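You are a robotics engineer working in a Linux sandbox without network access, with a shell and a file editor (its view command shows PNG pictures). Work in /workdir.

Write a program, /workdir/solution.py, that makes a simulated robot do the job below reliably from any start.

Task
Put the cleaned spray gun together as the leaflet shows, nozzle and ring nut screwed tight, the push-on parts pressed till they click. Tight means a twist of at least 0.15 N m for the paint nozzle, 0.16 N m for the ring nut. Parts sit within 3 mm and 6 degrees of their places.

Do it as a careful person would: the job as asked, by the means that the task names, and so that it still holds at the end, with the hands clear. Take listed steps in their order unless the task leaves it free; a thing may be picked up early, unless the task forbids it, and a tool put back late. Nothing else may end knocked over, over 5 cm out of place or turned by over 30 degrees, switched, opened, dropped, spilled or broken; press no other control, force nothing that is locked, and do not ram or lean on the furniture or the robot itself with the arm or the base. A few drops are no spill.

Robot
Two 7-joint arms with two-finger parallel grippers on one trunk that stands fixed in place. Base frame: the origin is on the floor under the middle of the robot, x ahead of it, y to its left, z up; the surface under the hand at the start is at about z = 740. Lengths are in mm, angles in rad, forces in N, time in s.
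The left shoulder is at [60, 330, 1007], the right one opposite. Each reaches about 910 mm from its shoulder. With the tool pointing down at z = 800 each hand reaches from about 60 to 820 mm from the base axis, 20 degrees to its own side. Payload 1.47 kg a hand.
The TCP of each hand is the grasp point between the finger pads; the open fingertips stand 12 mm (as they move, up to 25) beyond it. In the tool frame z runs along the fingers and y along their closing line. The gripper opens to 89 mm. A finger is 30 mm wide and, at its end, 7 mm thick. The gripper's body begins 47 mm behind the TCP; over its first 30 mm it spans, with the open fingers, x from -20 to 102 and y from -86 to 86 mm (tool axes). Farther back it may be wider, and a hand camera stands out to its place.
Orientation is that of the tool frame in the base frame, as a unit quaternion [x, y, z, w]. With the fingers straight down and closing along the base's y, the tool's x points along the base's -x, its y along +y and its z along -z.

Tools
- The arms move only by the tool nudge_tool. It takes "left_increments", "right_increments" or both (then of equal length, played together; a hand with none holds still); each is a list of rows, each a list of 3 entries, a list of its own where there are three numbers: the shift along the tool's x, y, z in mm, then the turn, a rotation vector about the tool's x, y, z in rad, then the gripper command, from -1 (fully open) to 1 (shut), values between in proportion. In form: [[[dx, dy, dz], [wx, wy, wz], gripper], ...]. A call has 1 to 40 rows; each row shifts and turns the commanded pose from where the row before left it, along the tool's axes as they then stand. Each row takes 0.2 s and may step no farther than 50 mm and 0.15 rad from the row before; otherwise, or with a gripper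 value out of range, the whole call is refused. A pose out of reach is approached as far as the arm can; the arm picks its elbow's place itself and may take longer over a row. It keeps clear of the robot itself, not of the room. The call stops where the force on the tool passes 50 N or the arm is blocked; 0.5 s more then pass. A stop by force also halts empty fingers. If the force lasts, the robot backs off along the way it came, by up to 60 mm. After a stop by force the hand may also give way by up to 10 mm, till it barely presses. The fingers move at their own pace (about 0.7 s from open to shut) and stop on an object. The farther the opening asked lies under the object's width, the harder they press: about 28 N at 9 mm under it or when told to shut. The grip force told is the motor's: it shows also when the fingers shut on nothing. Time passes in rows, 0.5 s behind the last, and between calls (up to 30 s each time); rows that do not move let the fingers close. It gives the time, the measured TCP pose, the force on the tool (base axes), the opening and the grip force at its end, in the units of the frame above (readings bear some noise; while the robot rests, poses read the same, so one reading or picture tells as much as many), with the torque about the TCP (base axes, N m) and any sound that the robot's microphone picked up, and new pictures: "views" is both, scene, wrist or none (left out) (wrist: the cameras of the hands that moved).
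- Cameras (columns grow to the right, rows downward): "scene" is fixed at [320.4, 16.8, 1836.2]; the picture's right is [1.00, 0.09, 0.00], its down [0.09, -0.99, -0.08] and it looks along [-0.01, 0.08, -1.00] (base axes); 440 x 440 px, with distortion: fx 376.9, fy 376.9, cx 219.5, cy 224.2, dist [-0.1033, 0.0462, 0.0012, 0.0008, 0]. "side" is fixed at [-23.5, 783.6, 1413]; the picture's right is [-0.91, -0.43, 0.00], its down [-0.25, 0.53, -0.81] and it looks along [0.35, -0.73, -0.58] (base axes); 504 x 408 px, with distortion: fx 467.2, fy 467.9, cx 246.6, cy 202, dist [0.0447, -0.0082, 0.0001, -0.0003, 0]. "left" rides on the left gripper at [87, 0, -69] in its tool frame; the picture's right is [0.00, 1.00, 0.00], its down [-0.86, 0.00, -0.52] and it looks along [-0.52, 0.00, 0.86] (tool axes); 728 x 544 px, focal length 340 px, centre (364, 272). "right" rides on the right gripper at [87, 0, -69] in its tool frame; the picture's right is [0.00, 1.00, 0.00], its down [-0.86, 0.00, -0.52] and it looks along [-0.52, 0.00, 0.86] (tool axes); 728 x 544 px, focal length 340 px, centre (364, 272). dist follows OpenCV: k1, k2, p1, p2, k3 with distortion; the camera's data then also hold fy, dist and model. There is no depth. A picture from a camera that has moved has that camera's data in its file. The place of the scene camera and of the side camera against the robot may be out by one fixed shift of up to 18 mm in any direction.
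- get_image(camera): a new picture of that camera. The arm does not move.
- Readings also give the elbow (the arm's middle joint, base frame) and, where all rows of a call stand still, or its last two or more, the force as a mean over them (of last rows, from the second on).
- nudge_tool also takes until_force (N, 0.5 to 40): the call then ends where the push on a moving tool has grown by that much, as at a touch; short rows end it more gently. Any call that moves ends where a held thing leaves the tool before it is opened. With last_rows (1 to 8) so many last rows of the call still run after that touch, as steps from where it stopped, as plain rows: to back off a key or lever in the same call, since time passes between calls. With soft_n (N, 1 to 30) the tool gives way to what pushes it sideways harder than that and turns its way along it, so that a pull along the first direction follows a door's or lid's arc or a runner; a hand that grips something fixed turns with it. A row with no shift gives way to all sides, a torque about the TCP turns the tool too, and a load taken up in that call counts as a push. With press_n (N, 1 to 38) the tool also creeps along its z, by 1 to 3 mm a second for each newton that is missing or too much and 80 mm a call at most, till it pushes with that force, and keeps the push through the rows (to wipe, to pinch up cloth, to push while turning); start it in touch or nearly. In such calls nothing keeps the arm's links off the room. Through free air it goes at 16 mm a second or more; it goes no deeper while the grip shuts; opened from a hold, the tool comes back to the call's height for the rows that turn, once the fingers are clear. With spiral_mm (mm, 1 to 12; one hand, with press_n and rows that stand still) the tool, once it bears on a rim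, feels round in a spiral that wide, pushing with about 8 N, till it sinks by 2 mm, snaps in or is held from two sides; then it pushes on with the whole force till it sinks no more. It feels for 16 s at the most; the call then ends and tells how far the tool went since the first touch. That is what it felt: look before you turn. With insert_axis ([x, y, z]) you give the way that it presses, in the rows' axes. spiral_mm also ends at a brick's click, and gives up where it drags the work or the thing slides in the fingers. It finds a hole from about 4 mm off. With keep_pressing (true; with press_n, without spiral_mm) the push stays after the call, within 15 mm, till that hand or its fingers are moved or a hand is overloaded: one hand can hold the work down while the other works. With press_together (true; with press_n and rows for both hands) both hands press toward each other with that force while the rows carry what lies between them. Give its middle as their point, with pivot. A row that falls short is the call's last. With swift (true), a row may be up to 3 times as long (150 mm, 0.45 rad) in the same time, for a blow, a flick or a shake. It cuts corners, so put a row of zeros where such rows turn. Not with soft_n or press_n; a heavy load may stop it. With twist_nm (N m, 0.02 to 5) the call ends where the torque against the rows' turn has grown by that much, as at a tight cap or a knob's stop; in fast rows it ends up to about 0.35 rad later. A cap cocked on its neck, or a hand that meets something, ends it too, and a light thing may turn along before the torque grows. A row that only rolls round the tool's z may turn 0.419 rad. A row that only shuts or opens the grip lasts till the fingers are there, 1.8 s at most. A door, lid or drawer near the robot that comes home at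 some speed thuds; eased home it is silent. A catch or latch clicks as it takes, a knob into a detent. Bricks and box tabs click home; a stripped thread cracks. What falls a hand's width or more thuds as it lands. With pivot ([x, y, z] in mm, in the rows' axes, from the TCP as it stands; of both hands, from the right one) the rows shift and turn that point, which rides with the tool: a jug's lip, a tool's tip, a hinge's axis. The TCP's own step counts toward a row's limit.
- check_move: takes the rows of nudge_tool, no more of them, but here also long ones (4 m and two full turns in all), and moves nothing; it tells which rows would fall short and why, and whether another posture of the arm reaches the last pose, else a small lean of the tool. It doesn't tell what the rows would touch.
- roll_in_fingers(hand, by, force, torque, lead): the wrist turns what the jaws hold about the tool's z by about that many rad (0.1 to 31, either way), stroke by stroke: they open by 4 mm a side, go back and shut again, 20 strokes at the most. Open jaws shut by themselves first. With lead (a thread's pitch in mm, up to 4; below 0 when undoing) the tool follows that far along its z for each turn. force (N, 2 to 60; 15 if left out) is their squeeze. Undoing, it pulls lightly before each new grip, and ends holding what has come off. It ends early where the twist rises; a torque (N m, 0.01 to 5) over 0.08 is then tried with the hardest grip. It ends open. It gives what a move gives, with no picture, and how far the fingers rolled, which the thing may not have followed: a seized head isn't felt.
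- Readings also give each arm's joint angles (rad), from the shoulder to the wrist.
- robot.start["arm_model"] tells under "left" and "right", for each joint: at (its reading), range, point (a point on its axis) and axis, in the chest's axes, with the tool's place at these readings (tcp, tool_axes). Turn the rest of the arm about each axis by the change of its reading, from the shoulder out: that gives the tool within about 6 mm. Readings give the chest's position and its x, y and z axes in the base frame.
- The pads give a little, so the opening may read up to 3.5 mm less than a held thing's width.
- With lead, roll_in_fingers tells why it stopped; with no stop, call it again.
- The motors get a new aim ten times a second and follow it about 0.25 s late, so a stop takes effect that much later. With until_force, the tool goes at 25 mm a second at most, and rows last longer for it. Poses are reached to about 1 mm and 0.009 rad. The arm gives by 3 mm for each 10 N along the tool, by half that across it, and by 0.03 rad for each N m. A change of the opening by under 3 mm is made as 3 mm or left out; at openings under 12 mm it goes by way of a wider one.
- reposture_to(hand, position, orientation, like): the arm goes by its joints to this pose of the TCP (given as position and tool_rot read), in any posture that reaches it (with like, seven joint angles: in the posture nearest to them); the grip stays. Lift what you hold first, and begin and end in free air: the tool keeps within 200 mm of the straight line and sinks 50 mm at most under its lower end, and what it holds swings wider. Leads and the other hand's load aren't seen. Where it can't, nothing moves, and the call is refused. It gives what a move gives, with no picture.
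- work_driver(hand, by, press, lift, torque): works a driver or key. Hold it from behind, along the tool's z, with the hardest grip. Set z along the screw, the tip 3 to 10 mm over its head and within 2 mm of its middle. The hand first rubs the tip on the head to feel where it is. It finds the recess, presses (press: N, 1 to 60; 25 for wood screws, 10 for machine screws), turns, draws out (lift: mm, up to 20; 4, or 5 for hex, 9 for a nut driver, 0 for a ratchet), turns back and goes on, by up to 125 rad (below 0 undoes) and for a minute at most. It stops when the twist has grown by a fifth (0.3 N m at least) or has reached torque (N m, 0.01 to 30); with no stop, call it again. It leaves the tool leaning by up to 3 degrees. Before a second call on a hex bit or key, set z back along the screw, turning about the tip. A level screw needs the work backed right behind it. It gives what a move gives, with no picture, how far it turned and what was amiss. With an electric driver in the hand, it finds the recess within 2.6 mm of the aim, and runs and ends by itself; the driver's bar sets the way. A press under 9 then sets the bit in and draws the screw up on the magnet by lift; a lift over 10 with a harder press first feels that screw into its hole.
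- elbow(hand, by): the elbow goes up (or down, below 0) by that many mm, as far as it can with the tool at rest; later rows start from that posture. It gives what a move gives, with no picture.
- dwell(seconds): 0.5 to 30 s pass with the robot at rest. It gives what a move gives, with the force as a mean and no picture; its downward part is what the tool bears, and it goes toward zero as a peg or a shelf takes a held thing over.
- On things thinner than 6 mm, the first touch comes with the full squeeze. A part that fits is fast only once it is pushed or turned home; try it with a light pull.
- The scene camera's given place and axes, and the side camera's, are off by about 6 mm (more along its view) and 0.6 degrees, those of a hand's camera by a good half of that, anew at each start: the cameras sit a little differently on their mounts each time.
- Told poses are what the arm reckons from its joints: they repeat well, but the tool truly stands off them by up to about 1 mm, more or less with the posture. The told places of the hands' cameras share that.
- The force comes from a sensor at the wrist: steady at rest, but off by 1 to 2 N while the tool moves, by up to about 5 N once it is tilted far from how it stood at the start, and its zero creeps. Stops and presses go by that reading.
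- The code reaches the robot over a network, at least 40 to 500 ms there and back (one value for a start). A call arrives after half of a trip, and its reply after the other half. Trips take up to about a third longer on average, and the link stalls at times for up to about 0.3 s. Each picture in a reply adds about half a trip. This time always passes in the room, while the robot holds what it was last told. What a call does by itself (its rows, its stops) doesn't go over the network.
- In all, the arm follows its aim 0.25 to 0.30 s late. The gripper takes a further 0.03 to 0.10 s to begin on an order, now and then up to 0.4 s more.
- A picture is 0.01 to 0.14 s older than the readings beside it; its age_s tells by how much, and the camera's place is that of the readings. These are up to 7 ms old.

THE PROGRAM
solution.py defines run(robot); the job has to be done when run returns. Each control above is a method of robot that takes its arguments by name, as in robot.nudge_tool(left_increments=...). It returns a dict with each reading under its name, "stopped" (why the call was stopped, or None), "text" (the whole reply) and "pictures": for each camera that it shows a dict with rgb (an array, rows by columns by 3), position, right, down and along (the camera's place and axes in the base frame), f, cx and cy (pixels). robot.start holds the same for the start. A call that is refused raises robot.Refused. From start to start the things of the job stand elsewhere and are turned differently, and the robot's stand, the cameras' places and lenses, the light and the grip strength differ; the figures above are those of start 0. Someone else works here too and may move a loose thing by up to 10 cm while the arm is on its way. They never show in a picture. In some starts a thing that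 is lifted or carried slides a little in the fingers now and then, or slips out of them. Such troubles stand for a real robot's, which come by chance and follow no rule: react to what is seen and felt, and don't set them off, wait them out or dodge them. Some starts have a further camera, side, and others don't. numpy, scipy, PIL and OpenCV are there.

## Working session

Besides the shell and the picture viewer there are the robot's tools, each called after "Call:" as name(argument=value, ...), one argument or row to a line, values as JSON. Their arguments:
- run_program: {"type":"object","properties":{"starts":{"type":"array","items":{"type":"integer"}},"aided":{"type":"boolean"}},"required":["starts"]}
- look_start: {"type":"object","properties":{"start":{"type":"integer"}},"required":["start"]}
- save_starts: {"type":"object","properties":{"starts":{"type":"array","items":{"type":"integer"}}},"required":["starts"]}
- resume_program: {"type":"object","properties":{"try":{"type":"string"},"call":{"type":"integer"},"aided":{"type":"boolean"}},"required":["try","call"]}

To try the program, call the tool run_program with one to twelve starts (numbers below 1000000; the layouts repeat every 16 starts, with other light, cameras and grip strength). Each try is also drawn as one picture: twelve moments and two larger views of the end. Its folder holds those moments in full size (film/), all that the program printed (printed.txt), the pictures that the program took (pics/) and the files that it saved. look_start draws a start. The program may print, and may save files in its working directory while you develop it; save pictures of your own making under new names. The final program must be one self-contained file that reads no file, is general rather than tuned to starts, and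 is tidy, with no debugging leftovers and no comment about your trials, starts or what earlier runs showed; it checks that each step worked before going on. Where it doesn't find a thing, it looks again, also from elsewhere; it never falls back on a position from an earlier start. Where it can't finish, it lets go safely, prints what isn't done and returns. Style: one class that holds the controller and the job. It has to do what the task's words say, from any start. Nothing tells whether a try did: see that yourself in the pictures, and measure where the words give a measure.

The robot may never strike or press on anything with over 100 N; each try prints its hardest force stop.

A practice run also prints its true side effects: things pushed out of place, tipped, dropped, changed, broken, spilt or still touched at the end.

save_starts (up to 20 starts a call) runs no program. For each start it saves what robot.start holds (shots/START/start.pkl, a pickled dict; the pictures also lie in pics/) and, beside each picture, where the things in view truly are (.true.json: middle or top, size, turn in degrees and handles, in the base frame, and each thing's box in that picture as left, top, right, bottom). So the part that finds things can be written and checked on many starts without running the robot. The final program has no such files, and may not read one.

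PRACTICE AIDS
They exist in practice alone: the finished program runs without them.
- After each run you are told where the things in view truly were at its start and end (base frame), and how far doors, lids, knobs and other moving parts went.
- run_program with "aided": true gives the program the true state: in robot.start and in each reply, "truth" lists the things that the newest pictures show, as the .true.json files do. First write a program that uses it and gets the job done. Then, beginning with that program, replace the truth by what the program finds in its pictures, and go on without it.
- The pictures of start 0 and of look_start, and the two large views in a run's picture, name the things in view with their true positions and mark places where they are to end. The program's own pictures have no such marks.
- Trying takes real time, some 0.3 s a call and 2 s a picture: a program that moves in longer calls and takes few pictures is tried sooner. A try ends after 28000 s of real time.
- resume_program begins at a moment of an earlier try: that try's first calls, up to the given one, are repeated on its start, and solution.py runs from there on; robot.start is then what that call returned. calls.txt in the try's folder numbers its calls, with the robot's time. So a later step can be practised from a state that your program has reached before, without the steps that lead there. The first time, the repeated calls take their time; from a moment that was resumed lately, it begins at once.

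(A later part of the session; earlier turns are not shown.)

Call:
run_program(
  starts=[61,62,63,64,65,66,67,68],
  aided=true,
)

```text
start 61: the program ran to its end; ended at 1326 s after 629 calls; force stops 0; side effects: none; picture: runs/064_start61/film.png
truly, at the start (base frame, mm): valve spring middle [394.0, 66.0, 758.0], turned -105.0 degrees; valve stem middle [462.0, 69.0, 766.0], turned 151.0 degrees; nozzle seal middle [375.0, 290.0, 757.0], turned -90.0 degrees; air baffle middle [573.0, 206.0, 752.0], turned -97.0 degrees; air cap middle [590.0, 320.0, 767.0], turned 75.0 degrees; air filter middle [356.0, 62.0, 761.0], turned 177.0 degrees; paint nozzle middle [602.0, 29.0, 754.0], turned 14.0 degrees; ring nut middle [364.0, 409.0, 754.0], turned -154.0 degrees; filter cover middle [549.0, 407.0, 750.0], turned 77.0 degrees; fan knob middle [772.0, 231.0, 748.0], turned -132.0 degrees; cup gasket middle [573.0, -267.0, 775.0], turned -180.0 degrees; suction tube middle [464.0, -260.0, 763.0], turned 0.0 degrees; tube strainer middle [381.0, -264.0, 764.0], turned 180.0 degrees; bubble level middle [380.0, 510.0, 759.0], turned -90.0 degrees; paint sieve middle [460.0, 510.0, 762.0], turned -90.0 degrees; flow cup middle [560.0, 510.0, 781.0], turned -90.0 degrees
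truly, at the end (base frame, mm): valve spring middle [525.0, 10.0, 863.0], turned -104.0 degrees; valve stem middle [525.0, 10.0, 882.0], turned 126.0 degrees; nozzle seal middle [525.0, 10.0, 867.0], turned -107.0 degrees; air baffle middle [525.0, 10.0, 871.0], turned -111.0 degrees; air cap middle [525.0, 10.0, 898.0], turned 91.0 degrees; air filter middle [525.0, 70.0, 811.0], turned 168.0 degrees; paint nozzle middle [525.0, 10.0, 890.0], turned 100.0 degrees; ring nut middle [525.0, 10.0, 872.0], turned 158.0 degrees; filter cover middle [525.0, 70.0, 827.0], turned -58.0 degrees; fan knob middle [469.0, 10.0, 819.0], turned -42.0 degrees; cup gasket middle [525.0, -64.0, 840.0], turned -180.0 degrees; suction tube middle [525.0, -112.0, 840.0], turned 1.0 degrees; tube strainer middle [525.0, -164.0, 840.0], turned 178.0 degrees; bubble level middle [380.0, 510.0, 759.0], turned -90.0 degrees; paint sieve middle [460.0, 510.0, 762.0], turned -90.0 degrees; flow cup middle [560.0, 510.0, 781.0], turned -90.0 degrees
The spray gun is put together. | END t=1326 real=874

start 62: the program ran to its end; ended at 1176 s after 647 calls; force stops 0; side effects: none; picture: runs/064_start62/film.png
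truly, at the start (base frame, mm): valve spring middle [282.0, 26.0, 758.0], turned -120.0 degrees; valve stem middle [430.0, 430.0, 766.0], turned -132.0 degrees; nozzle seal middle [325.0, 340.0, 757.0], turned -90.0 degrees; air baffle middle [325.0, 172.0, 751.0], turned -90.0 degrees; air cap middle [474.0, 252.0, 767.0], turned 39.0 degrees; air filter middle [409.0, 110.0, 761.0], turned 37.0 degrees; paint nozzle middle [556.0, -24.0, 754.0], turned -107.0 degrees; ring nut middle [390.0, -71.0, 754.0], turned -81.0 degrees; filter cover middle [511.0, 407.0, 750.0], turned 107.0 degrees; fan knob middle [699.0, 367.0, 748.0], turned -89.0 degrees; cup gasket middle [523.0, -217.0, 775.0], turned -180.0 degrees; suction tube middle [414.0, -210.0, 763.0], turned 0.0 degrees; tube strainer middle [331.0, -214.0, 764.0], turned 180.0 degrees; leaflet middle [744.0, 37.0, 873.0], turned -94.0 degrees; flow cup middle [510.0, 560.0, 781.0], turned -90.0 degrees; paint sieve middle [410.0, 560.0, 762.0], turned -90.0 degrees
truly, at the end (base frame, mm): valve spring middle [475.0, 60.0, 863.0], turned -100.0 degrees; valve stem middle [476.0, 60.0, 882.0], turned -177.0 degrees; nozzle seal middle [475.0, 60.0, 867.0], turned -111.0 degrees; air baffle middle [476.0, 60.0, 871.0], turned -62.0 degrees; air cap middle [476.0, 60.0, 898.0], turned 92.0 degrees; air filter middle [475.0, 121.0, 811.0], turned -56.0 degrees; paint nozzle middle [475.0, 60.0, 890.0], turned -10.0 degrees; ring nut middle [475.0, 60.0, 872.0], turned -102.0 degrees; filter cover middle [475.0, 120.0, 827.0], turned 92.0 degrees; fan knob middle [419.0, 60.0, 819.0], turned -130.0 degrees; cup gasket middle [475.0, -14.0, 840.0], turned -180.0 degrees; suction tube middle [475.0, -62.0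, 840.0], turned 0.0 degrees; tube strainer middle [475.0, -114.0, 840.0], turned 178.0 degrees; paint sieve middle [410.0, 560.0, 762.0], turned -90.0 degrees; flow cup middle [510.0, 560.0, 781.0], turned -90.0 degrees; stopwatch middle [330.0, 705.0, 749.0], turned -102.0 degrees
fan knob something has been moved | nozzle seal something has been moved | The spray gun is put together. | END t=1176 real=851

start 63: the program ran to its end; ended at 1007 s after 548 calls; force stops 0; side effects: none; picture: runs/064_start63/film.png
truly, at the start (base frame, mm): valve spring middle [639.0, 154.0, 758.0], turned 144.0 degrees; valve stem middle [443.0, 259.0, 772.0], turned -7.0 degrees; nozzle seal middle [375.0, 390.0, 757.0], turned -90.0 degrees; air baffle middle [607.0, 290.0, 752.0], turned -87.0 degrees; air cap middle [340.0, 133.0, 761.0], turned 147.0 degrees; air filter middle [418.0, 312.0, 767.0], turned 172.0 degrees; paint nozzle middle [537.0, 366.0, 760.0], turned 129.0 degrees; ring nut middle [430.0, 24.0, 754.0], turned 120.0 degrees; filter cover middle [476.0, 497.0, 750.0], turned 6.0 degrees; fan knob middle [605.0, -42.0, 748.0], turned -40.0 degrees; cup gasket middle [573.0, -167.0, 775.0], turned 180.0 degrees; suction tube middle [464.0, -160.0, 763.0], turned 0.0 degrees; tube strainer middle [381.0, -164.0, 764.0], turned 180.0 degrees
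truly, at the end (base frame, mm): valve spring middle [525.0, 110.0, 863.0], turned 113.0 degrees; valve stem middle [525.0, 109.0, 882.0], turned -21.0 degrees; nozzle seal middle [525.0, 110.0, 867.0], turned -136.0 degrees; air baffle middle [525.0, 110.0, 871.0], turned -133.0 degrees; air cap middle [525.0, 110.0, 898.0], turned 89.0 degrees; air filter middle [524.0, 170.0, 811.0], turned 124.0 degrees; paint nozzle middle [525.0, 110.0, 890.0], turned 48.0 degrees; ring nut middle [525.0, 110.0, 872.0], turned -127.0 degrees; filter cover middle [525.0, 170.0, 827.0], turned -69.0 degrees; fan knob middle [469.0, 110.0, 819.0], turned -39.0 degrees; cup gasket middle [525.0, 35.0, 840.0], turned 180.0 degrees; suction tube middle [525.0, -12.0, 840.0], turned 0.0 degrees; tube strainer middle [525.0, -64.0, 840.0], turned 178.0 degrees; paint sieve middle [460.0, 610.0, 762.0], turned -90.0 degrees; flow cup middle [560.0, 610.0, 781.0], turned -90.0 degrees
The spray gun is put together. | END t=1007 real=754

start 64: the program ran to its end; ended at 1058 s after 612 calls; force stops 0; side effects: none; picture: runs/064_start64/film.png
truly, at the start (base frame, mm): valve spring middle [444.0, 301.0, 764.0], turned 54.0 degrees; valve stem middle [375.0, 466.0, 766.0], turned -78.0 degrees; nozzle seal middle [275.0, 340.0, 757.0], turned -90.0 degrees; air baffle middle [651.0, 241.0, 746.0], turned 82.0 degrees; air cap middle [312.0, 114.0, 761.0], turned 6.0 degrees; air filter middle [223.0, 258.0, 761.0], turned 179.0 degrees; paint nozzle middle [212.0, 66.0, 754.0], turned -100.0 degrees; ring nut middle [474.0, 201.0, 760.0], turned -40.0 degrees; filter cover middle [351.0, 188.0, 756.0], turned 57.0 degrees; fan knob middle [498.0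, 116.0, 748.0], turned 22.0 degrees; cup gasket middle [473.0, -217.0, 775.0], turned 180.0 degrees; suction tube middle [364.0, -210.0, 763.0], turned 0.0 degrees; tube strainer middle [281.0, -214.0, 764.0], turned 180.0 degrees; leaflet middle [711.0, -35.0, 873.0], turned -83.0 degrees; flow cup middle [460.0, 560.0, 781.0], turned -90.0 degrees
truly, at the end (base frame, mm): valve spring middle [425.0, 60.0, 863.0], turned 22.0 degrees; nozzle seal middle [424.0, 60.0, 867.0], turned -124.0 degrees; air baffle middle [425.0, 60.0, 871.0], turned -51.0 degrees; air cap middle [425.0, 60.0, 898.0], turned 90.0 degrees; air filter middle [425.0, 119.0, 811.0], turned 146.0 degrees; paint nozzle middle [425.0, 60.0, 890.0], turned -158.0 degrees; ring nut middle [425.0, 60.0, 872.0], turned -78.0 degrees; filter cover middle [425.0, 120.0, 827.0], turned 13.0 degrees; fan knob middle [369.0, 60.0, 819.0], turned -8.0 degrees; cup gasket middle [425.0, -15.0, 840.0], turned 180.0 degrees; suction tube middle [425.0, -62.0, 840.0], turned 0.0 degrees; tube strainer middle [425.0, -114.0, 840.0], turned 178.0 degrees; flow cup middle [460.0, 560.0, 781.0], turned -90.0 degrees; paint sieve middle [360.0, 560.0, 762.0], turned -90.0 degrees; bubble level middle [280.0, 560.0, 759.0], turned -90.0 degrees
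fan knob something has been moved | valve spring something has been moved | The spray gun is put together. | END t=1058 real=794

start 65: the program ran to its end; ended at 1238 s after 610 calls; force stops 0; side effects: none; picture: runs/064_start65/film.png
truly, at the start (base frame, mm): valve spring middle [595.0, 234.0, 764.0], turned -30.0 degrees; valve stem middle [660.0, 14.0, 766.0], turned 148.0 degrees; nozzle seal middle [375.0, 290.0, 757.0], turned -90.0 degrees; air baffle middle [445.0, -49.0, 746.0], turned 46.0 degrees; air cap middle [361.0, 406.0, 761.0], turned -173.0 degrees; air filter middle [548.0, 212.0, 767.0], turned 101.0 degrees; paint nozzle middle [567.0, -153.0, 751.0], turned 104.0 degrees; ring nut middle [411.0, -143.0, 754.0], turned -165.0 degrees; filter cover middle [427.0, 59.0, 750.0], turned 19.0 degrees; fan knob middle [310.0, 213.0, 748.0], turned 143.0 degrees; cup gasket middle [573.0, -267.0, 775.0], turned 180.0 degrees; suction tube middle [464.0, -260.0, 763.0], turned 0.0 degrees; tube strainer middle [381.0, -264.0, 764.0], turned 180.0 degrees
truly, at the end (base frame, mm): valve spring middle [525.0, 10.0, 863.0], turned -55.0 degrees; valve stem middle [526.0, 10.0, 882.0], turned 177.0 degrees; nozzle seal middle [525.0, 10.0, 867.0], turned -114.0 degrees; air baffle middle [526.0, 10.0, 871.0], turned -180.0 degrees; air cap middle [525.0, 10.0, 898.0], turned 87.0 degrees; air filter middle [525.0, 70.0, 811.0], turned 80.0 degrees; paint nozzle middle [525.0, 10.0, 890.0], turned 175.0 degrees; ring nut middle [525.0, 10.0, 872.0], turned -131.0 degrees; filter cover middle [525.0, 70.0, 827.0], turned 19.0 degrees; fan knob middle [469.0, 10.0, 819.0], turned 143.0 degrees; cup gasket middle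 [525.0, -65.0, 840.0], turned 180.0 degrees; suction tube middle [525.0, -112.0, 840.0], turned 0.0 degrees; tube strainer middle [525.0, -164.0, 840.0], turned 178.0 degrees; bubble level middle [380.0, 510.0, 759.0], turned -90.0 degrees; paint sieve middle [460.0, 510.0, 762.0], turned -90.0 degrees; flow cup middle [560.0, 510.0, 781.0], turned -90.0 degrees
The spray gun is put together. | END t=1238 real=848

start 66: the program ran to its end; ended at 1296 s after 658 calls; force stops 0; side effects: none; picture: runs/064_start66/film.png
truly, at the start (base frame, mm): valve spring middle [292.0, 503.0, 758.0], turned 127.0 degrees; valve stem middle [368.0, 521.0, 766.0], turned -156.0 degrees; nozzle seal middle [275.0, 440.0, 757.0], turned -90.0 degrees; air baffle middle [433.0, 331.0, 752.0], turned 30.0 degrees; air cap middle [228.0, 291.0, 765.0], turned -99.0 degrees; air filter middle [483.0, 227.0, 761.0], turned -6.0 degrees; paint nozzle middle [558.0, 232.0, 754.0], turned 166.0 degrees; ring nut middle [515.0, 141.0, 754.0], turned 62.0 degrees; filter cover middle [259.0, 116.0, 750.0], turned 126.0 degrees; fan knob middle [512.0, 25.0, 748.0], turned 36.0 degrees; cup gasket middle [473.0, -117.0, 775.0], turned 180.0 degrees; suction tube middle [364.0, -110.0, 763.0], turned 0.0 degrees; tube strainer middle [281.0, -114.0, 764.0], turned 180.0 degrees; leaflet middle [712.0, 143.0, 873.0], turned -87.0 degrees; flow cup middle [460.0, 660.0, 781.0], turned -90.0 degrees; paint sieve middle [360.0, 660.0, 762.0], turned -90.0 degrees
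truly, at the end (base frame, mm): valve spring middle [425.0, 160.0, 863.0], turned 74.0 degrees; valve stem middle [425.0, 159.0, 882.0], turned -127.0 degrees; nozzle seal middle [425.0, 160.0, 867.0], turned -144.0 degrees; air baffle middle [426.0, 160.0, 871.0], turned 0.0 degrees; air cap middle [425.0, 160.0, 898.0], turned -90.0 degrees; air filter middle [425.0, 220.0, 811.0], turned -64.0 degrees; paint nozzle middle [425.0, 160.0, 890.0], turned 119.0 degrees; ring nut middle [425.0, 160.0, 872.0], turned 57.0 degrees; filter cover middle [425.0, 220.0, 827.0], turned 111.0 degrees; fan knob middle [369.0, 160.0, 819.0], turned 39.0 degrees; cup gasket middle [425.0, 85.0, 840.0], turned 180.0 degrees; suction tube middle [425.0, 38.0, 840.0], turned 1.0 degrees; tube strainer middle [425.0, -14.0, 840.0], turned 177.0 degrees; flow cup middle [460.0, 660.0, 781.0], turned -90.0 degrees; paint sieve middle [360.0, 660.0, 762.0], turned -90.0 degrees; bubble level middle [280.0, 660.0, 759.0], turned -90.0 degrees
air filter it doesn't lie as planned | valve spring something has been moved | The spray gun is put together. | END t=1296 real=880

start 67: the program ran to its end; ended at 1267 s after 655 calls; force stops 0; side effects: none; picture: runs/064_start67/film.png
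truly, at the start (base frame, mm): valve spring middle [473.0, 211.0, 764.0], turned 81.0 degrees; valve stem middle [476.0, 99.0, 772.0], turned 140.0 degrees; nozzle seal middle [325.0, 240.0, 757.0], turned -90.0 degrees; air baffle middle [362.0, 13.0, 746.0], turned -118.0 degrees; air cap middle [646.0, 278.0, 761.0], turned 146.0 degrees; air filter middle [561.0, 201.0, 767.0], turned 96.0 degrees; paint nozzle middle [514.0, 323.0, 754.0], turned 43.0 degrees; ring nut middle [420.0, 153.0, 760.0], turned -85.0 degrees; filter cover middle [331.0, 357.0, 750.0], turned 12.0 degrees; fan knob middle [534.0, -13.0, 748.0], turned 62.0 degrees; cup gasket middle [523.0, -317.0, 775.0], turned -180.0 degrees; suction tube middle [414.0, -310.0, 763.0], turned 0.0 degrees; tube strainer middle [331.0, -314.0, 764.0], turned 180.0 degrees
truly, at the end (base frame, mm): valve spring middle [475.0, -40.0, 863.0], turned 57.0 degrees; valve stem middle [476.0, -40.0, 882.0], turned -161.0 degrees; nozzle seal middle [475.0, -40.0, 867.0], turned -128.0 degrees; air baffle middle [475.0, -40.0, 871.0], turned -178.0 degrees; air cap middle [476.0, -40.0, 898.0], turned 90.0 degrees; air filter middle [475.0, 20.0, 811.0], turned 66.0 degrees; paint nozzle middle [475.0, -40.0, 890.0], turned 26.0 degrees; ring nut middle [475.0, -40.0, 872.0], turned -93.0 degrees; filter cover middle [475.0, 20.0, 827.0], turned -71.0 degrees; fan knob middle [419.0, -40.0, 819.0], turned 91.0 degrees; cup gasket middle [475.0, -114.0, 840.0], turned 0.0 degrees; suction tube middle [475.0, -162.0, 840.0], turned 1.0 degrees; tube strainer middle [475.0, -214.0, 840.0], turned 179.0 degrees; bubble level middle [330.0, 460.0, 759.0], turned -90.0 degrees; paint sieve middle [410.0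, 460.0, 762.0], turned -90.0 degrees; flow cup middle [510.0, 460.0, 781.0], turned -90.0 degrees
filter cover something has been moved | valve spring something has been moved | nozzle seal it doesn't lie as planned | The spray gun is put together. | END t=1267 real=876

start 68: the program ran to its end; ended at 1172 s after 569 calls; force stops 0; side effects: none; picture: runs/064_start68/film.png
truly, at the start (base frame, mm): valve spring middle [595.0, 60.0, 758.0], turned -148.0 degrees; valve stem middle [485.0, 501.0, 766.0], turned -6.0 degrees; nozzle seal middle [375.0, 390.0, 757.0], turned -90.0 degrees; air baffle middle [595.0, 197.0, 746.0], turned 97.0 degrees; air cap middle [483.0, 345.0, 767.0], turned -69.0 degrees; air filter middle [552.0, 264.0, 767.0], turned -45.0 degrees; paint nozzle middle [629.0, 466.0, 754.0], turned 59.0 degrees; ring nut middle [412.0, 140.0, 754.0], turned -171.0 degrees; filter cover middle [611.0, 398.0, 756.0], turned -106.0 degrees; fan knob middle [344.0, 317.0, 754.0], turned 26.0 degrees; cup gasket middle [573.0, -167.0, 775.0], turned 180.0 degrees; suction tube middle [464.0, -160.0, 763.0], turned 0.0 degrees; tube strainer middle [381.0, -164.0, 764.0], turned 180.0 degrees; leaflet middle [781.0, 83.0, 873.0], turned -103.0 degrees
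truly, at the end (base frame, mm): valve spring middle [525.0, 110.0, 863.0], turned 172.0 degrees; valve stem middle [526.0, 110.0, 882.0], turned -36.0 degrees; nozzle seal middle [525.0, 111.0, 867.0], turned -128.0 degrees; air baffle middle [526.0, 110.0, 871.0], turned 97.0 degrees; air cap middle [526.0, 110.0, 898.0], turned -89.0 degrees; air filter middle [525.0, 170.0, 811.0], turned -77.0 degrees; paint nozzle middle [525.0, 110.0, 890.0], turned -27.0 degrees; ring nut middle [525.0, 110.0, 872.0], turned -153.0 degrees; filter cover middle [525.0, 170.0, 827.0], turned -165.0 degrees; fan knob middle [469.0, 110.0, 819.0], turned -4.0 degrees; cup gasket middle [525.0, 35.0, 840.0], turned 180.0 degrees; suction tube middle [525.0, -12.0, 840.0], turned 0.0 degrees; tube strainer middle [525.0, -64.0, 840.0], turned 179.0 degrees; flow cup middle [560.0, 610.0, 781.0], turned -90.0 degrees
air baffle it doesn't lie as planned | The spray gun is put together. | END t=1172 real=793
```

```bash
cd /workdir; for s in 61 62 63 64 65 66 67 68; do echo "$s snaps $(grep -c 'heard.*snap' runs/064_start$s/log.txt) torque $(grep -c 'rose to the torque' runs/064_start$s/log.txt) other: $(grep -o 'heard: .*' runs/064_start$s/log.txt | sort | uniq -c | tr '\n' ';') setbacks $(grep -c SETBACK runs/064_start$s/log.txt)"; done; ./g 064 67 'gasket' 170; ./g 064 64 'stem' 170; ls runs/064_start64; cat runs/064_start64/printed.txt | tail -5
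```

```text
61 snaps 5 torque 2 other:       5 heard: snap; setbacks 0
62 snaps 5 torque 2 other:       5 heard: snap; setbacks 2
63 snaps 5 torque 2 other:       3 heard: snap;      2 heard: snap | stopped in row 2 (left hand): it sank and bears again, or is held from two sides; the commanded pose is now the measured one; setbacks 0
64 snaps 5 torque 2 other:       5 heard: snap; setbacks 3
65 snaps 5 torque 2 other:       5 heard: snap; setbacks 0
66 snaps 5 torque 2 other:       4 heard: snap;      1 heard: snap | stopped in row 2 (left hand): it sank and bears again, or is held from two sides; the commanded pose is now the measured one; setbacks 3
67 snaps 5 torque 2 other:       4 heard: snap;      1 heard: snap | stopped in row 2 (right hand): it sank and bears again, or is held from two sides; the commanded pose is now the measured one; setbacks 5
68 snaps 5 torque 2 other:       5 heard: snap; setbacks 1
===== cup gasket t=1097 real=786
  plan cup gasket right direct True lean 0 az 0 held [-0.   -2.5  49.58] [0. 1. 0.] 1.2s
  CMP located cup gasket err [-0.27 -0.78  1.63] tilt est 91.8 true 90.0
  CMP gripped w=5.3 s0=0.53 cup gasket err [ 0.22 -1.36  1.61] tilt est 91.5 true 91.0
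   inserted to 7.6 of 9.2 [-0.7 -2.4  1.2]
  TRUE seat miss [-0.22 -6.55 -2.62] tilt 90 yaw -177.0
  seat cup gasket score 0.67 height 7.4 tilt 1.0 [ 0.03 -0.01] yaw 0.0
   pushed 1.3 [ -1.4 -15.7   4.8] True
  TRUE seat miss [-0.22  1.45 -1.62] tilt 90 yaw 0.0
  seat cup gasket score 0.70 height 0.0 tilt 0.1 [0.02 0.17] yaw -0.0
===== valve stem t=391 real=428
  plan valve stem left direct True lean 0 az 30 held [ 0.    0.   48.94] [ 0. -0. -1.] 0.6s
   watch valve stem 0.31
   watch valve stem 0.32
  CMP located valve stem err [-0.62  1.77  0.19] tilt est 0.0 true 0.0
  CMP gripped w=12.5 s0=0.39 valve stem err [-0.56  1.3   0.19] tilt est 0.1 true 1.0
  SLID [0.15 0.2  0.93] 1.9 deg
   inserted to -1.2 of 15 [-1.2  0.9  4.3]
  TRUE seat miss [ 2.45 -1.81 -1.2 ] tilt 0 yaw -138.0
  seat valve stem score 0.44 height 0.5 tilt 0.4 [ 1.09 -0.4 ] yaw 0.0
calls.txt
film
film.png
log.txt
my
pics
printed.txt
solution.py
fan knob something has been moved | valve spring something has been moved | The spray gun is put together. | END t=1058 real=794
```

View /workdir/runs/064_start64/film.png

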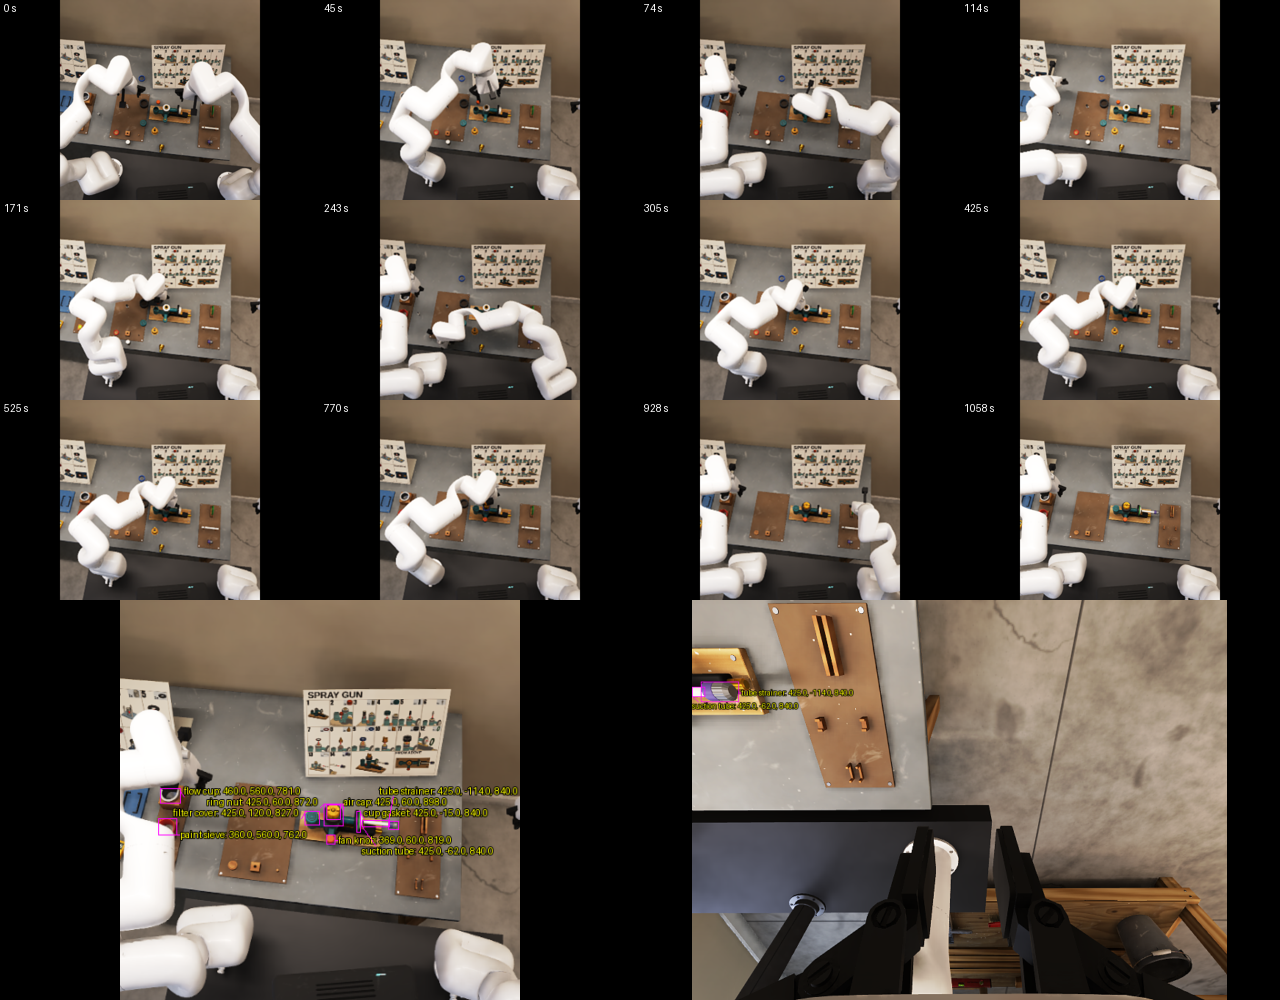

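```bash
cd /workdir; cat tmp/drop.py | sed -n '/class Drop/,$p'; grep -n "class " tmp/drop.py; for s in 61 62 63 64 65 66 67 68; do grep SETBACK runs/064_start$s/log.txt | sed "s/^/$s /"; done; grep -l "left the tool" runs/064_start*/log.txt
```

```text
class Drop(Full):
    """dev only: lets each listed part fall once while it is carried"""
    pending=False
    def mount(s,name):
        s.pending=name.split()[1] in DROPS
        s.rng=np.random.default_rng(abs(int(s.gun[0,3]*1000))+len(s.done)+SEED)
        super().mount(name)
    def travel(s,h,goal):
        if s.pending and s.hold and sys._getframe(1).f_code.co_name in('bring','thread_seal'):
            s.pending=False; poses=s.path(h,s.route(h,goal),40,0.14)
            k=max(2,int(len(poses)*s.rng.uniform(0.25,0.8))); rows=s.rows(h,poses[:k+2]); old=s.opening[h]
            for r in rows[-2:]: r[2]=float(1-2*(s.width(h)+14)/OPEN)
            s.call('nudge_tool',**{h+'_increments':rows[-40:]}); s.aim[h]=s.tool(h); s.grip(h,0); s.look(h)
            print('  DROPPED at',s.tool(h)[:3,3]-s.gun[:3,3]); s.true(s.hold.name)
            raise Setback('(drop)')
        super().travel(h,goal)
CHAINS=[['fan knob'],['air filter','filter cover'],list(PARTS)[3:10],[GASKET],[TUBE,STRAINER]]
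def run(robot):
    j=Drop(robot);bad=[]
    try:
        if RESUME: j.restore(RESUME[0]); j.reading=dict(robot.start); j.done=list(j.fitted)
        else: j.set_up()
        for chain in CHAINS:
            for name in chain:
                if name in j.done: continue
                if RESUME and name.split()[1] in RESUME[1:]: raise StopIteration
                try: j.mount(name); j.done.append(name)
                except Setback as e:
                    print('FAILED',e); j.true(name); bad.append(str(e)); j.stand_clear(); j.strayed.pop(name,None) if name not in j.loose else 0; break
    except StopIteration: pass
    except Exception: traceback.print_exc(file=sys.stdout); bad.append('CRASH')
    print('END t=%.0f real=%.0f'%(j.reading['time'],time.time()-j.t0))
    sys.stdout=j.out; print('FAILED:',bad,'t=%.0f'%j.reading['time'])
RESUME=['/workdir/runs/048_start55/my/ck_gasket.ck'];SEED=3
DROPS=[n.split()[1] for n in PARTS]
2:class Drop(Full):
62 SETBACK fan knob something has been moved
62 SETBACK nozzle seal something has been moved
64 SETBACK fan knob something has been moved
64 SETBACK valve spring something has been moved
64 SETBACK valve spring something has been moved
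66 SETBACK air filter it doesn't lie as planned
66 SETBACK valve spring something has been moved
66 SETBACK valve spring something has been moved
67 SETBACK filter cover something has been moved
67 SETBACK valve spring something has been moved
67 SETBACK nozzle seal it doesn't lie as planned
67 SETBACK nozzle seal it doesn't lie as planned
67 SETBACK nozzle seal it doesn't lie as planned
68 SETBACK air baffle it doesn't lie as planned
runs/064_start61/log.txt
runs/064_start62/log.txt
runs/064_start63/log.txt
runs/064_start65/log.txt
runs/064_start66/log.txt
```

```bash
cd /workdir; grep -h -B1 -A3 "left the tool" runs/064_start61/log.txt | cut -c1-220 | head -20; ./g 064 67 'seal' 170;  ./g 064 66 'spring' 170
```

```text
move left True [524.8    7.94 944.39] [-0.53 -0.13 -0.39] [ 0.7 -0.5  0.2]   
   >> nudge_tool stopped in row 5 (left hand): the held thing left the tool; the commanded pose is now the measured one
move left False [524.8    7.94 929.39] [-0.43  0.17  0.11] [ 0.7 -0.3  0.1]  stopped in row 5 (left hand): the held thing left the tool; the commanded pose is now the measured one [0.412, 0.354, 0.222, 1.7, -0.084, 1.1, 
grip left 40 40.3 0.1 [ 0.7 -0.5  0.2]
move left True [524.55   8.07 974.51] [-0.47  0.05 -0.3 ] [ 0.6 -0.5 -0.1]   
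move left True [524.66   8.27 935.72] [-0.39 -0.15 -0.31] [ 0.5 -0.2  0.2]   
===== nozzle seal t=468 real=464
  SEARCH ['nozzle seal']
   candidate nozzle seal 0.00 [-84.62 280.66  10.98] [-0. -0.  1.]
   candidate nozzle seal 0.94 [-144.4   280.23   16.87] [0. 0. 1.]
SETBACK nozzle seal it doesn't lie as planned
SETBACK nozzle seal it doesn't lie as planned
SETBACK nozzle seal it doesn't lie as planned
  SEARCH ['nozzle seal']
   candidate nozzle seal 1.03 [-80.   281.77   7.68] [-0.  0.  1.]
   candidate nozzle seal 0.00 [-150.58  279.69   16.88] [0. 0. 1.]
  TRUE seat miss [ 0.93 -0.85  4.5 ] tilt 25 yaw -132.0
  seat nozzle seal score 0.56 height 0.9 tilt 1.6 [-0.54 -0.43] yaw 0.0
  TRUE seat miss [ 0.93 -0.85  4.5 ] tilt 25 yaw -132.0
  seat nozzle seal score 0.59 height 5.8 tilt 24.6 [ 0.09 -0.8 ] yaw -0.0
  plan nozzle seal right direct True lean 10 az 105 held [11.52  0.   22.53] [-0.26 -0.   -0.97] 5.9s
  CMP located nozzle seal err [-0.43 -0.77  1.43] tilt est 24.6 true 25.0
  CMP gripped w=31.7 s0=0.50 nozzle seal err [ 0.06 -1.57  1.26] tilt est 24.5 true 25.0
   inserted to 3.2 of 7 [-0.4  0.5  0.2]
  TRUE seat miss [-0.07  2.15 -1.5 ] tilt 0 yaw -128.0
  seat nozzle seal score 0.71 height -0.5 tilt 0.4 [0.34 0.03] yaw -0.0
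  TRUE seat miss [-0.07  2.15 -1.5 ] tilt 0 yaw -128.0
  seat nozzle seal score 0.68 height 0.1 tilt 0.3 [0.07 0.42] yaw 0.0
   pushed 0.1 [-0.3 -0.1  7. ] False
  TRUE seat miss [-0.07  1.15 -1.5 ] tilt 0 yaw -128.0
  seat nozzle seal score 0.65 height 0.2 tilt 1.0 [-0.22  0.01] yaw -0.0
  TRUE seat miss [-0.07  1.15 -1.5 ] tilt 0 yaw -128.0
  seat nozzle seal score 0.68 height -0.2 tilt 0.9 [-0.32  0.07] yaw -0.0
===== valve spring t=326 real=357
  plan valve spring left direct True lean 0 az 30 held [ 0.    0.   48.94] [ 0. -0. -1.] 0.5s
   watch valve spring 0.25
  SEARCH ['valve spring']
   candidate valve spring 0.70 [-133.19  342.86   17.81] [-0. -0.  1.]
   candidate valve spring 0.70 [-133.18  342.8    17.81] [-0. -0.  1.]
   candidate valve spring 0.07 [-48.08 232.53  23.8 ] [0. 0. 1.]
   candidate valve spring 0.10 [-162.95  107.47    6.27] [-1.   -0.01 -0.02]
   candidate valve spring 0.03 [ -6.1 239.7  23.8] [-0. -0.  1.]
   candidate valve spring 0.12 [ 11.32 437.33  17.8 ] [0. 0. 1.]
   candidate valve spring 0.12 [-80.73 313.51  12.18] [1.   0.01 0.  ]
   candidate valve spring 0.03 [ 46.57 243.38  23.8 ] [-0. -0.  1.]
   candidate valve spring 0.03 [ 75.21 182.66  23.99] [-0.04 -0.01  1.  ]
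SETBACK valve spring something has been moved
  plan valve spring left direct True lean 0 az 30 held [ 0.    0.   48.94] [ 0. -0. -1.] 0.5s
   watch valve spring 0.27
   watch valve spring 0.23
  SEARCH ['valve spring']
   candidate valve spring 0.74 [-133.13  343.     17.81] [-0. -0.  1.]
   candidate valve spring 0.74 [-133.15  343.     17.81] [-0. -0.  1.]
   candidate valve spring 0.30 [-224.45  138.5     6.22] [ 0.01 -1.    0.02]
   candidate valve spring 0.06 [-47.97 232.96  23.8 ] [0. 0. 1.]
   candidate valve spring 0.11 [-162.12  107.69    6.09] [-1.  0. -0.]
   candidate valve spring 0.06 [ -0.51 238.75  23.8 ] [ 0. -0.  1.]
   candidate valve spring 0.06 [ 45.72 247.27  23.8 ] [-0. -0.  1.]
   candidate valve spring 0.08 [ 47.48 173.57  13.78] [0.98 0.17 0.13]
   candidate valve spring 0.11 [-77.4  329.14   6.36] [ 0.98  0.18 -0.  ]
SETBACK valve spring something has been moved
  plan valve spring left direct True lean 0 az 30 held [ 0.    0.   48.94] [ 0. -0. -1.] 0.5s
  CMP located valve spring err [-0.49  0.42  0.6 ] tilt est 3.8 true 0.0
  CMP gripped w=12.9 s0=0.34 valve spring err [0.3  0.2  0.62] tilt est 3.7 true 1.0
  SLID [ 2.33 -0.57 -0.23] 1.5 deg
  SLID [0.69 0.41 2.37] 2.7 deg
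   inserted to 3.9 of 18 [0.3 0.1 2.7]
  TRUE seat miss [-0.7  -0.98 -0.29] tilt 0 yaw 73.0
  seat valve spring score 0.46 height 0.6 tilt 0.9 [-0.19 -0.32] yaw 0.0
```

```bash
cd /workdir; ./cfg None 5
```

```text
2112 lines
```

Call:
run_program(
  starts=[69,70,71,72,73,74],
  aided=true,
)

```text
start 69: the program ran to its end; ended at 2521 s after 1366 calls; force stops 0; side effects: hg baffle on the floor; picture: runs/065_start69/film.png
truly, at the start (base frame, mm): valve spring middle [581.0, 214.0, 758.0], turned -71.0 degrees; valve stem middle [524.0, -15.0, 766.0], turned -122.0 degrees; nozzle seal middle [275.0, 240.0, 757.0], turned -90.0 degrees; air baffle middle [347.0, 16.0, 746.0], turned -17.0 degrees; air cap middle [319.0, -85.0, 761.0], turned 138.0 degrees; air filter middle [268.0, 5.0, 761.0], turned -103.0 degrees; paint nozzle middle [325.0, -175.0, 754.0], turned 62.0 degrees; ring nut middle [472.0, 169.0, 760.0], turned -173.0 degrees; filter cover middle [630.0, 263.0, 750.0], turned 102.0 degrees; fan knob middle [313.0, 143.0, 754.0], turned -61.0 degrees; cup gasket middle [473.0, -317.0, 775.0], turned -180.0 degrees; suction tube middle [364.0, -310.0, 763.0], turned 0.0 degrees; tube strainer middle [281.0, -314.0, 764.0], turned 180.0 degrees; flow cup middle [460.0, 460.0, 781.0], turned -90.0 degrees; paint sieve middle [360.0, 460.0, 762.0], turned -90.0 degrees; bubble level middle [280.0, 460.0, 759.0], turned -90.0 degrees
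truly, at the end (base frame, mm): valve spring middle [425.0, -39.0, 863.0], turned -147.0 degrees; valve stem middle [425.0, -40.0, 882.0], turned -131.0 degrees; nozzle seal middle [425.0, -40.0, 867.0], turned -114.0 degrees; air baffle middle [872.0, 159.0, 20.0], turned -163.0 degrees; air cap middle [314.0, -86.0, 761.0], turned 141.0 degrees; air filter middle [425.0, 21.0, 811.0], turned -21.0 degrees; paint nozzle middle [425.0, -40.0, 890.0], turned -76.0 degrees; ring nut middle [472.0, 169.0, 760.0], turned -173.0 degrees; filter cover middle [425.0, 20.0, 827.0], turned 44.0 degrees; fan knob middle [369.0, -40.0, 819.0], turned -50.0 degrees; cup gasket middle [425.0, -114.0, 840.0], turned -180.0 degrees; suction tube middle [425.0, -162.0, 840.0], turned 180.0 degrees; tube strainer middle [425.0, -214.0, 840.0], turned 180.0 degrees; flow cup middle [460.0, 460.0, 781.0], turned -90.0 degrees; leaflet middle [727.0, -85.0, 873.0], turned -76.0 degrees; paint sieve middle [360.0, 460.0, 762.0], turned -90.0 degrees
FAILED: ["air baffle: it isn't to be found"] t=2520

start 70: the program ran to its end; ended at 3197 s after 1871 calls; force stops 0; side effects: hg baffle on the floor; picture: runs/065_start70/film.png
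truly, at the start (base frame, mm): valve spring middle [300.0, -90.0, 758.0], turned -157.0 degrees; valve stem middle [401.0, -61.0, 766.0], turned -92.0 degrees; nozzle seal middle [325.0, 240.0, 757.0], turned -90.0 degrees; air baffle middle [318.0, -187.0, 746.0], turned 49.0 degrees; air cap middle [441.0, 367.0, 761.0], turned -64.0 degrees; air filter middle [502.0, 360.0, 761.0], turned 32.0 degrees; paint nozzle middle [406.0, -147.0, 754.0], turned -1.0 degrees; ring nut middle [452.0, 179.0, 760.0], turned -75.0 degrees; filter cover middle [544.0, 219.0, 756.0], turned -144.0 degrees; fan knob middle [577.0, -111.0, 748.0], turned 148.0 degrees; cup gasket middle [523.0, -317.0, 775.0], turned 180.0 degrees; suction tube middle [414.0, -310.0, 763.0], turned 0.0 degrees; tube strainer middle [331.0, -314.0, 764.0], turned 180.0 degrees
truly, at the end (base frame, mm): valve spring middle [475.0, -40.0, 863.0], turned 11.0 degrees; valve stem middle [475.0, -40.0, 882.0], turned -176.0 degrees; nozzle seal middle [475.0, -40.0, 867.0], turned 165.0 degrees; air baffle middle [82.0, -3653.0, 6.0], turned 120.0 degrees; air cap middle [441.0, 367.0, 761.0], turned -64.0 degrees; air filter middle [475.0, 20.0, 811.0], turned 1.0 degrees; paint nozzle middle [475.0, -40.0, 890.0], turned -44.0 degrees; ring nut middle [452.0, 179.0, 760.0], turned -75.0 degrees; filter cover middle [475.0, 20.0, 827.0], turned 97.0 degrees; fan knob middle [419.0, -40.0, 819.0], turned -151.0 degrees; cup gasket middle [482.0, -137.0, 813.0], turned -123.0 degrees; suction tube middle [627.0, -256.0, 745.0], turned -165.0 degrees; tube strainer middle [331.0, -314.0, 764.0], turned 180.0 degrees; bubble level middle [330.0, 460.0, 759.0], turned -90.0 degrees; paint sieve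 middle [410.0, 460.0, 762.0], turned -90.0 degrees; flow cup middle [510.0, 460.0, 781.0], turned -90.0 degrees
FAILED: ["air baffle: it isn't to be found", "cup gasket: it isn't to be found", "suction tube: it doesn't lie as planned"] t=3196

start 71: the program ran to its end; ended at 2443 s after 1362 calls; force stops 1, the hardest at 50 N; side effects: none; picture: runs/065_start71/film.png
truly, at the start (base frame, mm): valve spring middle [313.0, -39.0, 758.0], turned 94.0 degrees; valve stem middle [353.0, 117.0, 766.0], turned 123.0 degrees; nozzle seal middle [325.0, 390.0, 757.0], turned -90.0 degrees; air baffle middle [561.0, 419.0, 752.0], turned 58.0 degrees; air cap middle [530.0, 344.0, 767.0], turned -26.0 degrees; air filter middle [633.0, 424.0, 761.0], turned 70.0 degrees; paint nozzle middle [383.0, 179.0, 754.0], turned 69.0 degrees; ring nut middle [550.0, 219.0, 760.0], turned 51.0 degrees; filter cover middle [381.0, 284.0, 756.0], turned -179.0 degrees; fan knob middle [405.0, 34.0, 748.0], turned 120.0 degrees; cup gasket middle [523.0, -167.0, 775.0], turned 180.0 degrees; suction tube middle [414.0, -160.0, 763.0], turned 0.0 degrees; tube strainer middle [331.0, -164.0, 764.0], turned 180.0 degrees; bubble level middle [330.0, 610.0, 759.0], turned -90.0 degrees; paint sieve middle [410.0, 610.0, 762.0], turned -90.0 degrees; stopwatch middle [330.0, 755.0, 749.0], turned -102.0 degrees
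truly, at the end (base frame, mm): valve spring middle [475.0, 109.0, 863.0], turned 113.0 degrees; valve stem middle [476.0, 109.0, 882.0], turned 166.0 degrees; nozzle seal middle [475.0, 110.0, 867.0], turned -141.0 degrees; air baffle middle [561.0, 419.0, 752.0], turned 58.0 degrees; air cap middle [530.0, 344.0, 767.0], turned -26.0 degrees; air filter middle [475.0, 171.0, 811.0], turned -51.0 degrees; paint nozzle middle [81.0, -148.0, 57.0], turned -84.0 degrees; ring nut middle [550.0, 219.0, 760.0], turned 51.0 degrees; filter cover middle [475.0, 170.0, 827.0], turned -23.0 degrees; fan knob middle [419.0, 110.0, 819.0], turned 46.0 degrees; cup gasket middle [355.0, 33.0, 768.0], turned 135.0 degrees; suction tube middle [475.0, -12.0, 840.0], turned 0.0 degrees; tube strainer middle [475.0, -64.0, 840.0], turned 180.0 degrees; leaflet middle [749.0, 70.0, 873.0], turned -87.0 degrees; paint sieve middle [410.0, 610.0, 762.0], turned -90.0 degrees; bubble level middle [330.0, 610.0, 759.0], turned -90.0 degrees
FAILED: ["paint nozzle: it isn't to be found", "cup gasket: it isn't in the fingers"] t=2441

start 72: the program ran to its end; ended at 3146 s after 1828 calls; force stops 0; side effects: hg strainer on the floor; picture: runs/065_start72/film.png
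truly, at the start (base frame, mm): valve spring middle [419.0, -8.0, 758.0], turned 63.0 degrees; valve stem middle [355.0, -138.0, 766.0], turned 42.0 degrees; nozzle seal middle [325.0, 240.0, 757.0], turned -90.0 degrees; air baffle middle [587.0, -146.0, 746.0], turned -77.0 degrees; air cap middle [545.0, 60.0, 764.0], turned -161.0 degrees; air filter middle [484.0, 138.0, 767.0], turned 109.0 degrees; paint nozzle middle [412.0, -196.0, 751.0], turned -7.0 degrees; ring nut middle [343.0, 300.0, 758.0], turned -93.0 degrees; filter cover middle [302.0, -52.0, 750.0], turned 131.0 degrees; fan knob middle [442.0, 83.0, 754.0], turned -131.0 degrees; cup gasket middle [523.0, -317.0, 775.0], turned -180.0 degrees; suction tube middle [414.0, -310.0, 763.0], turned 0.0 degrees; tube strainer middle [331.0, -314.0, 764.0], turned 180.0 degrees
truly, at the end (base frame, mm): valve spring middle [422.0, -41.0, 746.0], turned -5.0 degrees; valve stem middle [355.0, -138.0, 766.0], turned 42.0 degrees; nozzle seal middle [325.0, 240.0, 757.0], turned -90.0 degrees; air baffle middle [587.0, -146.0, 746.0], turned -77.0 degrees; air cap middle [545.0, 60.0, 764.0], turned -161.0 degrees; air filter middle [475.0, 20.0, 811.0], turned 108.0 degrees; paint nozzle middle [412.0, -196.0, 751.0], turned -7.0 degrees; ring nut middle [343.0, 300.0, 758.0], turned -93.0 degrees; filter cover middle [191.0, 60.0, 56.0], turned 173.0 degrees; fan knob middle [419.0, -40.0, 819.0], turned 140.0 degrees; cup gasket middle [485.0, -186.0, 764.0], turned -74.0 degrees; suction tube middle [475.0, -162.0, 840.0], turned -180.0 degrees; tube strainer middle [831.0, -527.0, 11.0], turned -56.0 degrees; bubble level middle [330.0, 460.0, 759.0], turned -90.0 degrees; paint sieve middle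 [410.0, 460.0, 762.0], turned -90.0 degrees; flow cup middle [510.0, 460.0, 781.0], turned -90.0 degrees
FAILED: ["filter cover: it isn't to be found", "valve spring: it isn't to be found", "cup gasket: it isn't to be found", "tube strainer: it isn't to be found"] t=3146

start 73: the program ran to its end; ended at 2218 s after 1217 calls; force stops 1, the hardest at 50 N; side effects: none; picture: runs/065_start73/film.png
truly, at the start (base frame, mm): valve spring middle [417.0, 201.0, 764.0], turned -35.0 degrees; valve stem middle [346.0, 454.0, 766.0], turned -158.0 degrees; nozzle seal middle [325.0, 340.0, 757.0], turned -90.0 degrees; air baffle middle [542.0, 62.0, 746.0], turned 50.0 degrees; air cap middle [637.0, 382.0, 761.0], turned 12.0 degrees; air filter middle [520.0, 239.0, 767.0], turned -147.0 degrees; paint nozzle middle [376.0, 11.0, 754.0], turned 36.0 degrees; ring nut middle [300.0, 154.0, 758.0], turned 66.0 degrees; filter cover middle [541.0, 372.0, 756.0], turned 30.0 degrees; fan knob middle [396.0, 111.0, 748.0], turned 83.0 degrees; cup gasket middle [523.0, -217.0, 775.0], turned 180.0 degrees; suction tube middle [414.0, -210.0, 763.0], turned 0.0 degrees; tube strainer middle [331.0, -214.0, 764.0], turned 180.0 degrees; leaflet middle [758.0, 26.0, 873.0], turned -80.0 degrees
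truly, at the end (base frame, mm): valve spring middle [475.0, 240.0, 752.0], turned -89.0 degrees; valve stem middle [346.0, 454.0, 766.0], turned -158.0 degrees; nozzle seal middle [325.0, 340.0, 757.0], turned -90.0 degrees; air baffle middle [542.0, 62.0, 746.0], turned 50.0 degrees; air cap middle [637.0, 382.0, 761.0], turned 12.0 degrees; air filter middle [474.0, 120.0, 811.0], turned -119.0 degrees; paint nozzle middle [376.0, 11.0, 754.0], turned 36.0 degrees; ring nut middle [300.0, 154.0, 758.0], turned 66.0 degrees; filter cover middle [475.0, 120.0, 827.0], turned -58.0 degrees; fan knob middle [419.0, 60.0, 819.0], turned 101.0 degrees; cup gasket middle [475.0, -15.0, 840.0], turned -180.0 degrees; suction tube middle [475.0, -62.0, 840.0], turned 180.0 degrees; tube strainer middle [320.0, -248.0, 756.0], turned 102.0 degrees; bubble level middle [330.0, 560.0, 759.0], turned -90.0 degrees; paint sieve middle [410.0, 560.0, 762.0], turned -90.0 degrees; flow cup middle [510.0, 560.0, 781.0], turned -90.0 degrees
FAILED: ["valve spring: it isn't in the fingers", "tube strainer: it isn't to be found"] t=2218

start 74: the program ran to its end; ended at 1947 s after 1226 calls; force stops 0; side effects: none; picture: runs/065_start74/film.png
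truly, at the start (base frame, mm): valve spring middle [298.0, -62.0, 758.0], turned 77.0 degrees; valve stem middle [426.0, 537.0, 766.0], turned 46.0 degrees; nozzle seal middle [275.0, 390.0, 757.0], turned -90.0 degrees; air baffle middle [222.0, 110.0, 746.0], turned -76.0 degrees; air cap middle [317.0, 494.0, 761.0], turned -125.0 degrees; air filter middle [307.0, 342.0, 767.0], turned 2.0 degrees; paint nozzle middle [350.0, 292.0, 760.0], turned 103.0 degrees; ring nut middle [292.0, 31.0, 754.0], turned 86.0 degrees; filter cover middle [475.0, 288.0, 756.0], turned 96.0 degrees; fan knob middle [492.0, 435.0, 753.0], turned 99.0 degrees; cup gasket middle [473.0, -167.0, 775.0], turned -180.0 degrees; suction tube middle [364.0, -160.0, 763.0], turned 0.0 degrees; tube strainer middle [281.0, -164.0, 764.0], turned 180.0 degrees; leaflet middle [671.0, 86.0, 873.0], turned -90.0 degrees; flow cup middle [460.0, 610.0, 781.0], turned -90.0 degrees; paint sieve middle [360.0, 610.0, 762.0], turned -90.0 degrees
truly, at the end (base frame, mm): valve spring middle [425.0, 110.0, 863.0], turned 124.0 degrees; valve stem middle [424.0, 110.0, 882.0], turned -44.0 degrees; nozzle seal middle [275.0, 390.0, 757.0], turned -90.0 degrees; air baffle middle [222.0, 110.0, 746.0], turned -76.0 degrees; air cap middle [317.0, 494.0, 761.0], turned -125.0 degrees; air filter middle [425.0, 170.0, 811.0], turned 4.0 degrees; paint nozzle middle [350.0, 292.0, 760.0], turned 103.0 degrees; ring nut middle [292.0, 31.0, 754.0], turned 86.0 degrees; filter cover middle [425.0, 170.0, 827.0], turned -31.0 degrees; fan knob middle [393.0, 148.0, 763.0], turned 21.0 degrees; cup gasket middle [425.0, 36.0, 840.0], turned -180.0 degrees; suction tube middle [425.0, -12.0, 840.0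], turned 1.0 degrees; tube strainer middle [425.0, -64.0, 840.0], turned -180.0 degrees; leaflet middle [671.0, 86.0, 873.0], turned -90.0 degrees; flow cup middle [460.0, 610.0, 781.0], turned -90.0 degrees; paint sieve middle [360.0, 610.0, 762.0], turned -90.0 degrees
FAILED: ["fan knob: it isn't to be found", "nozzle seal: the hand didn't get there"] t=1946
```

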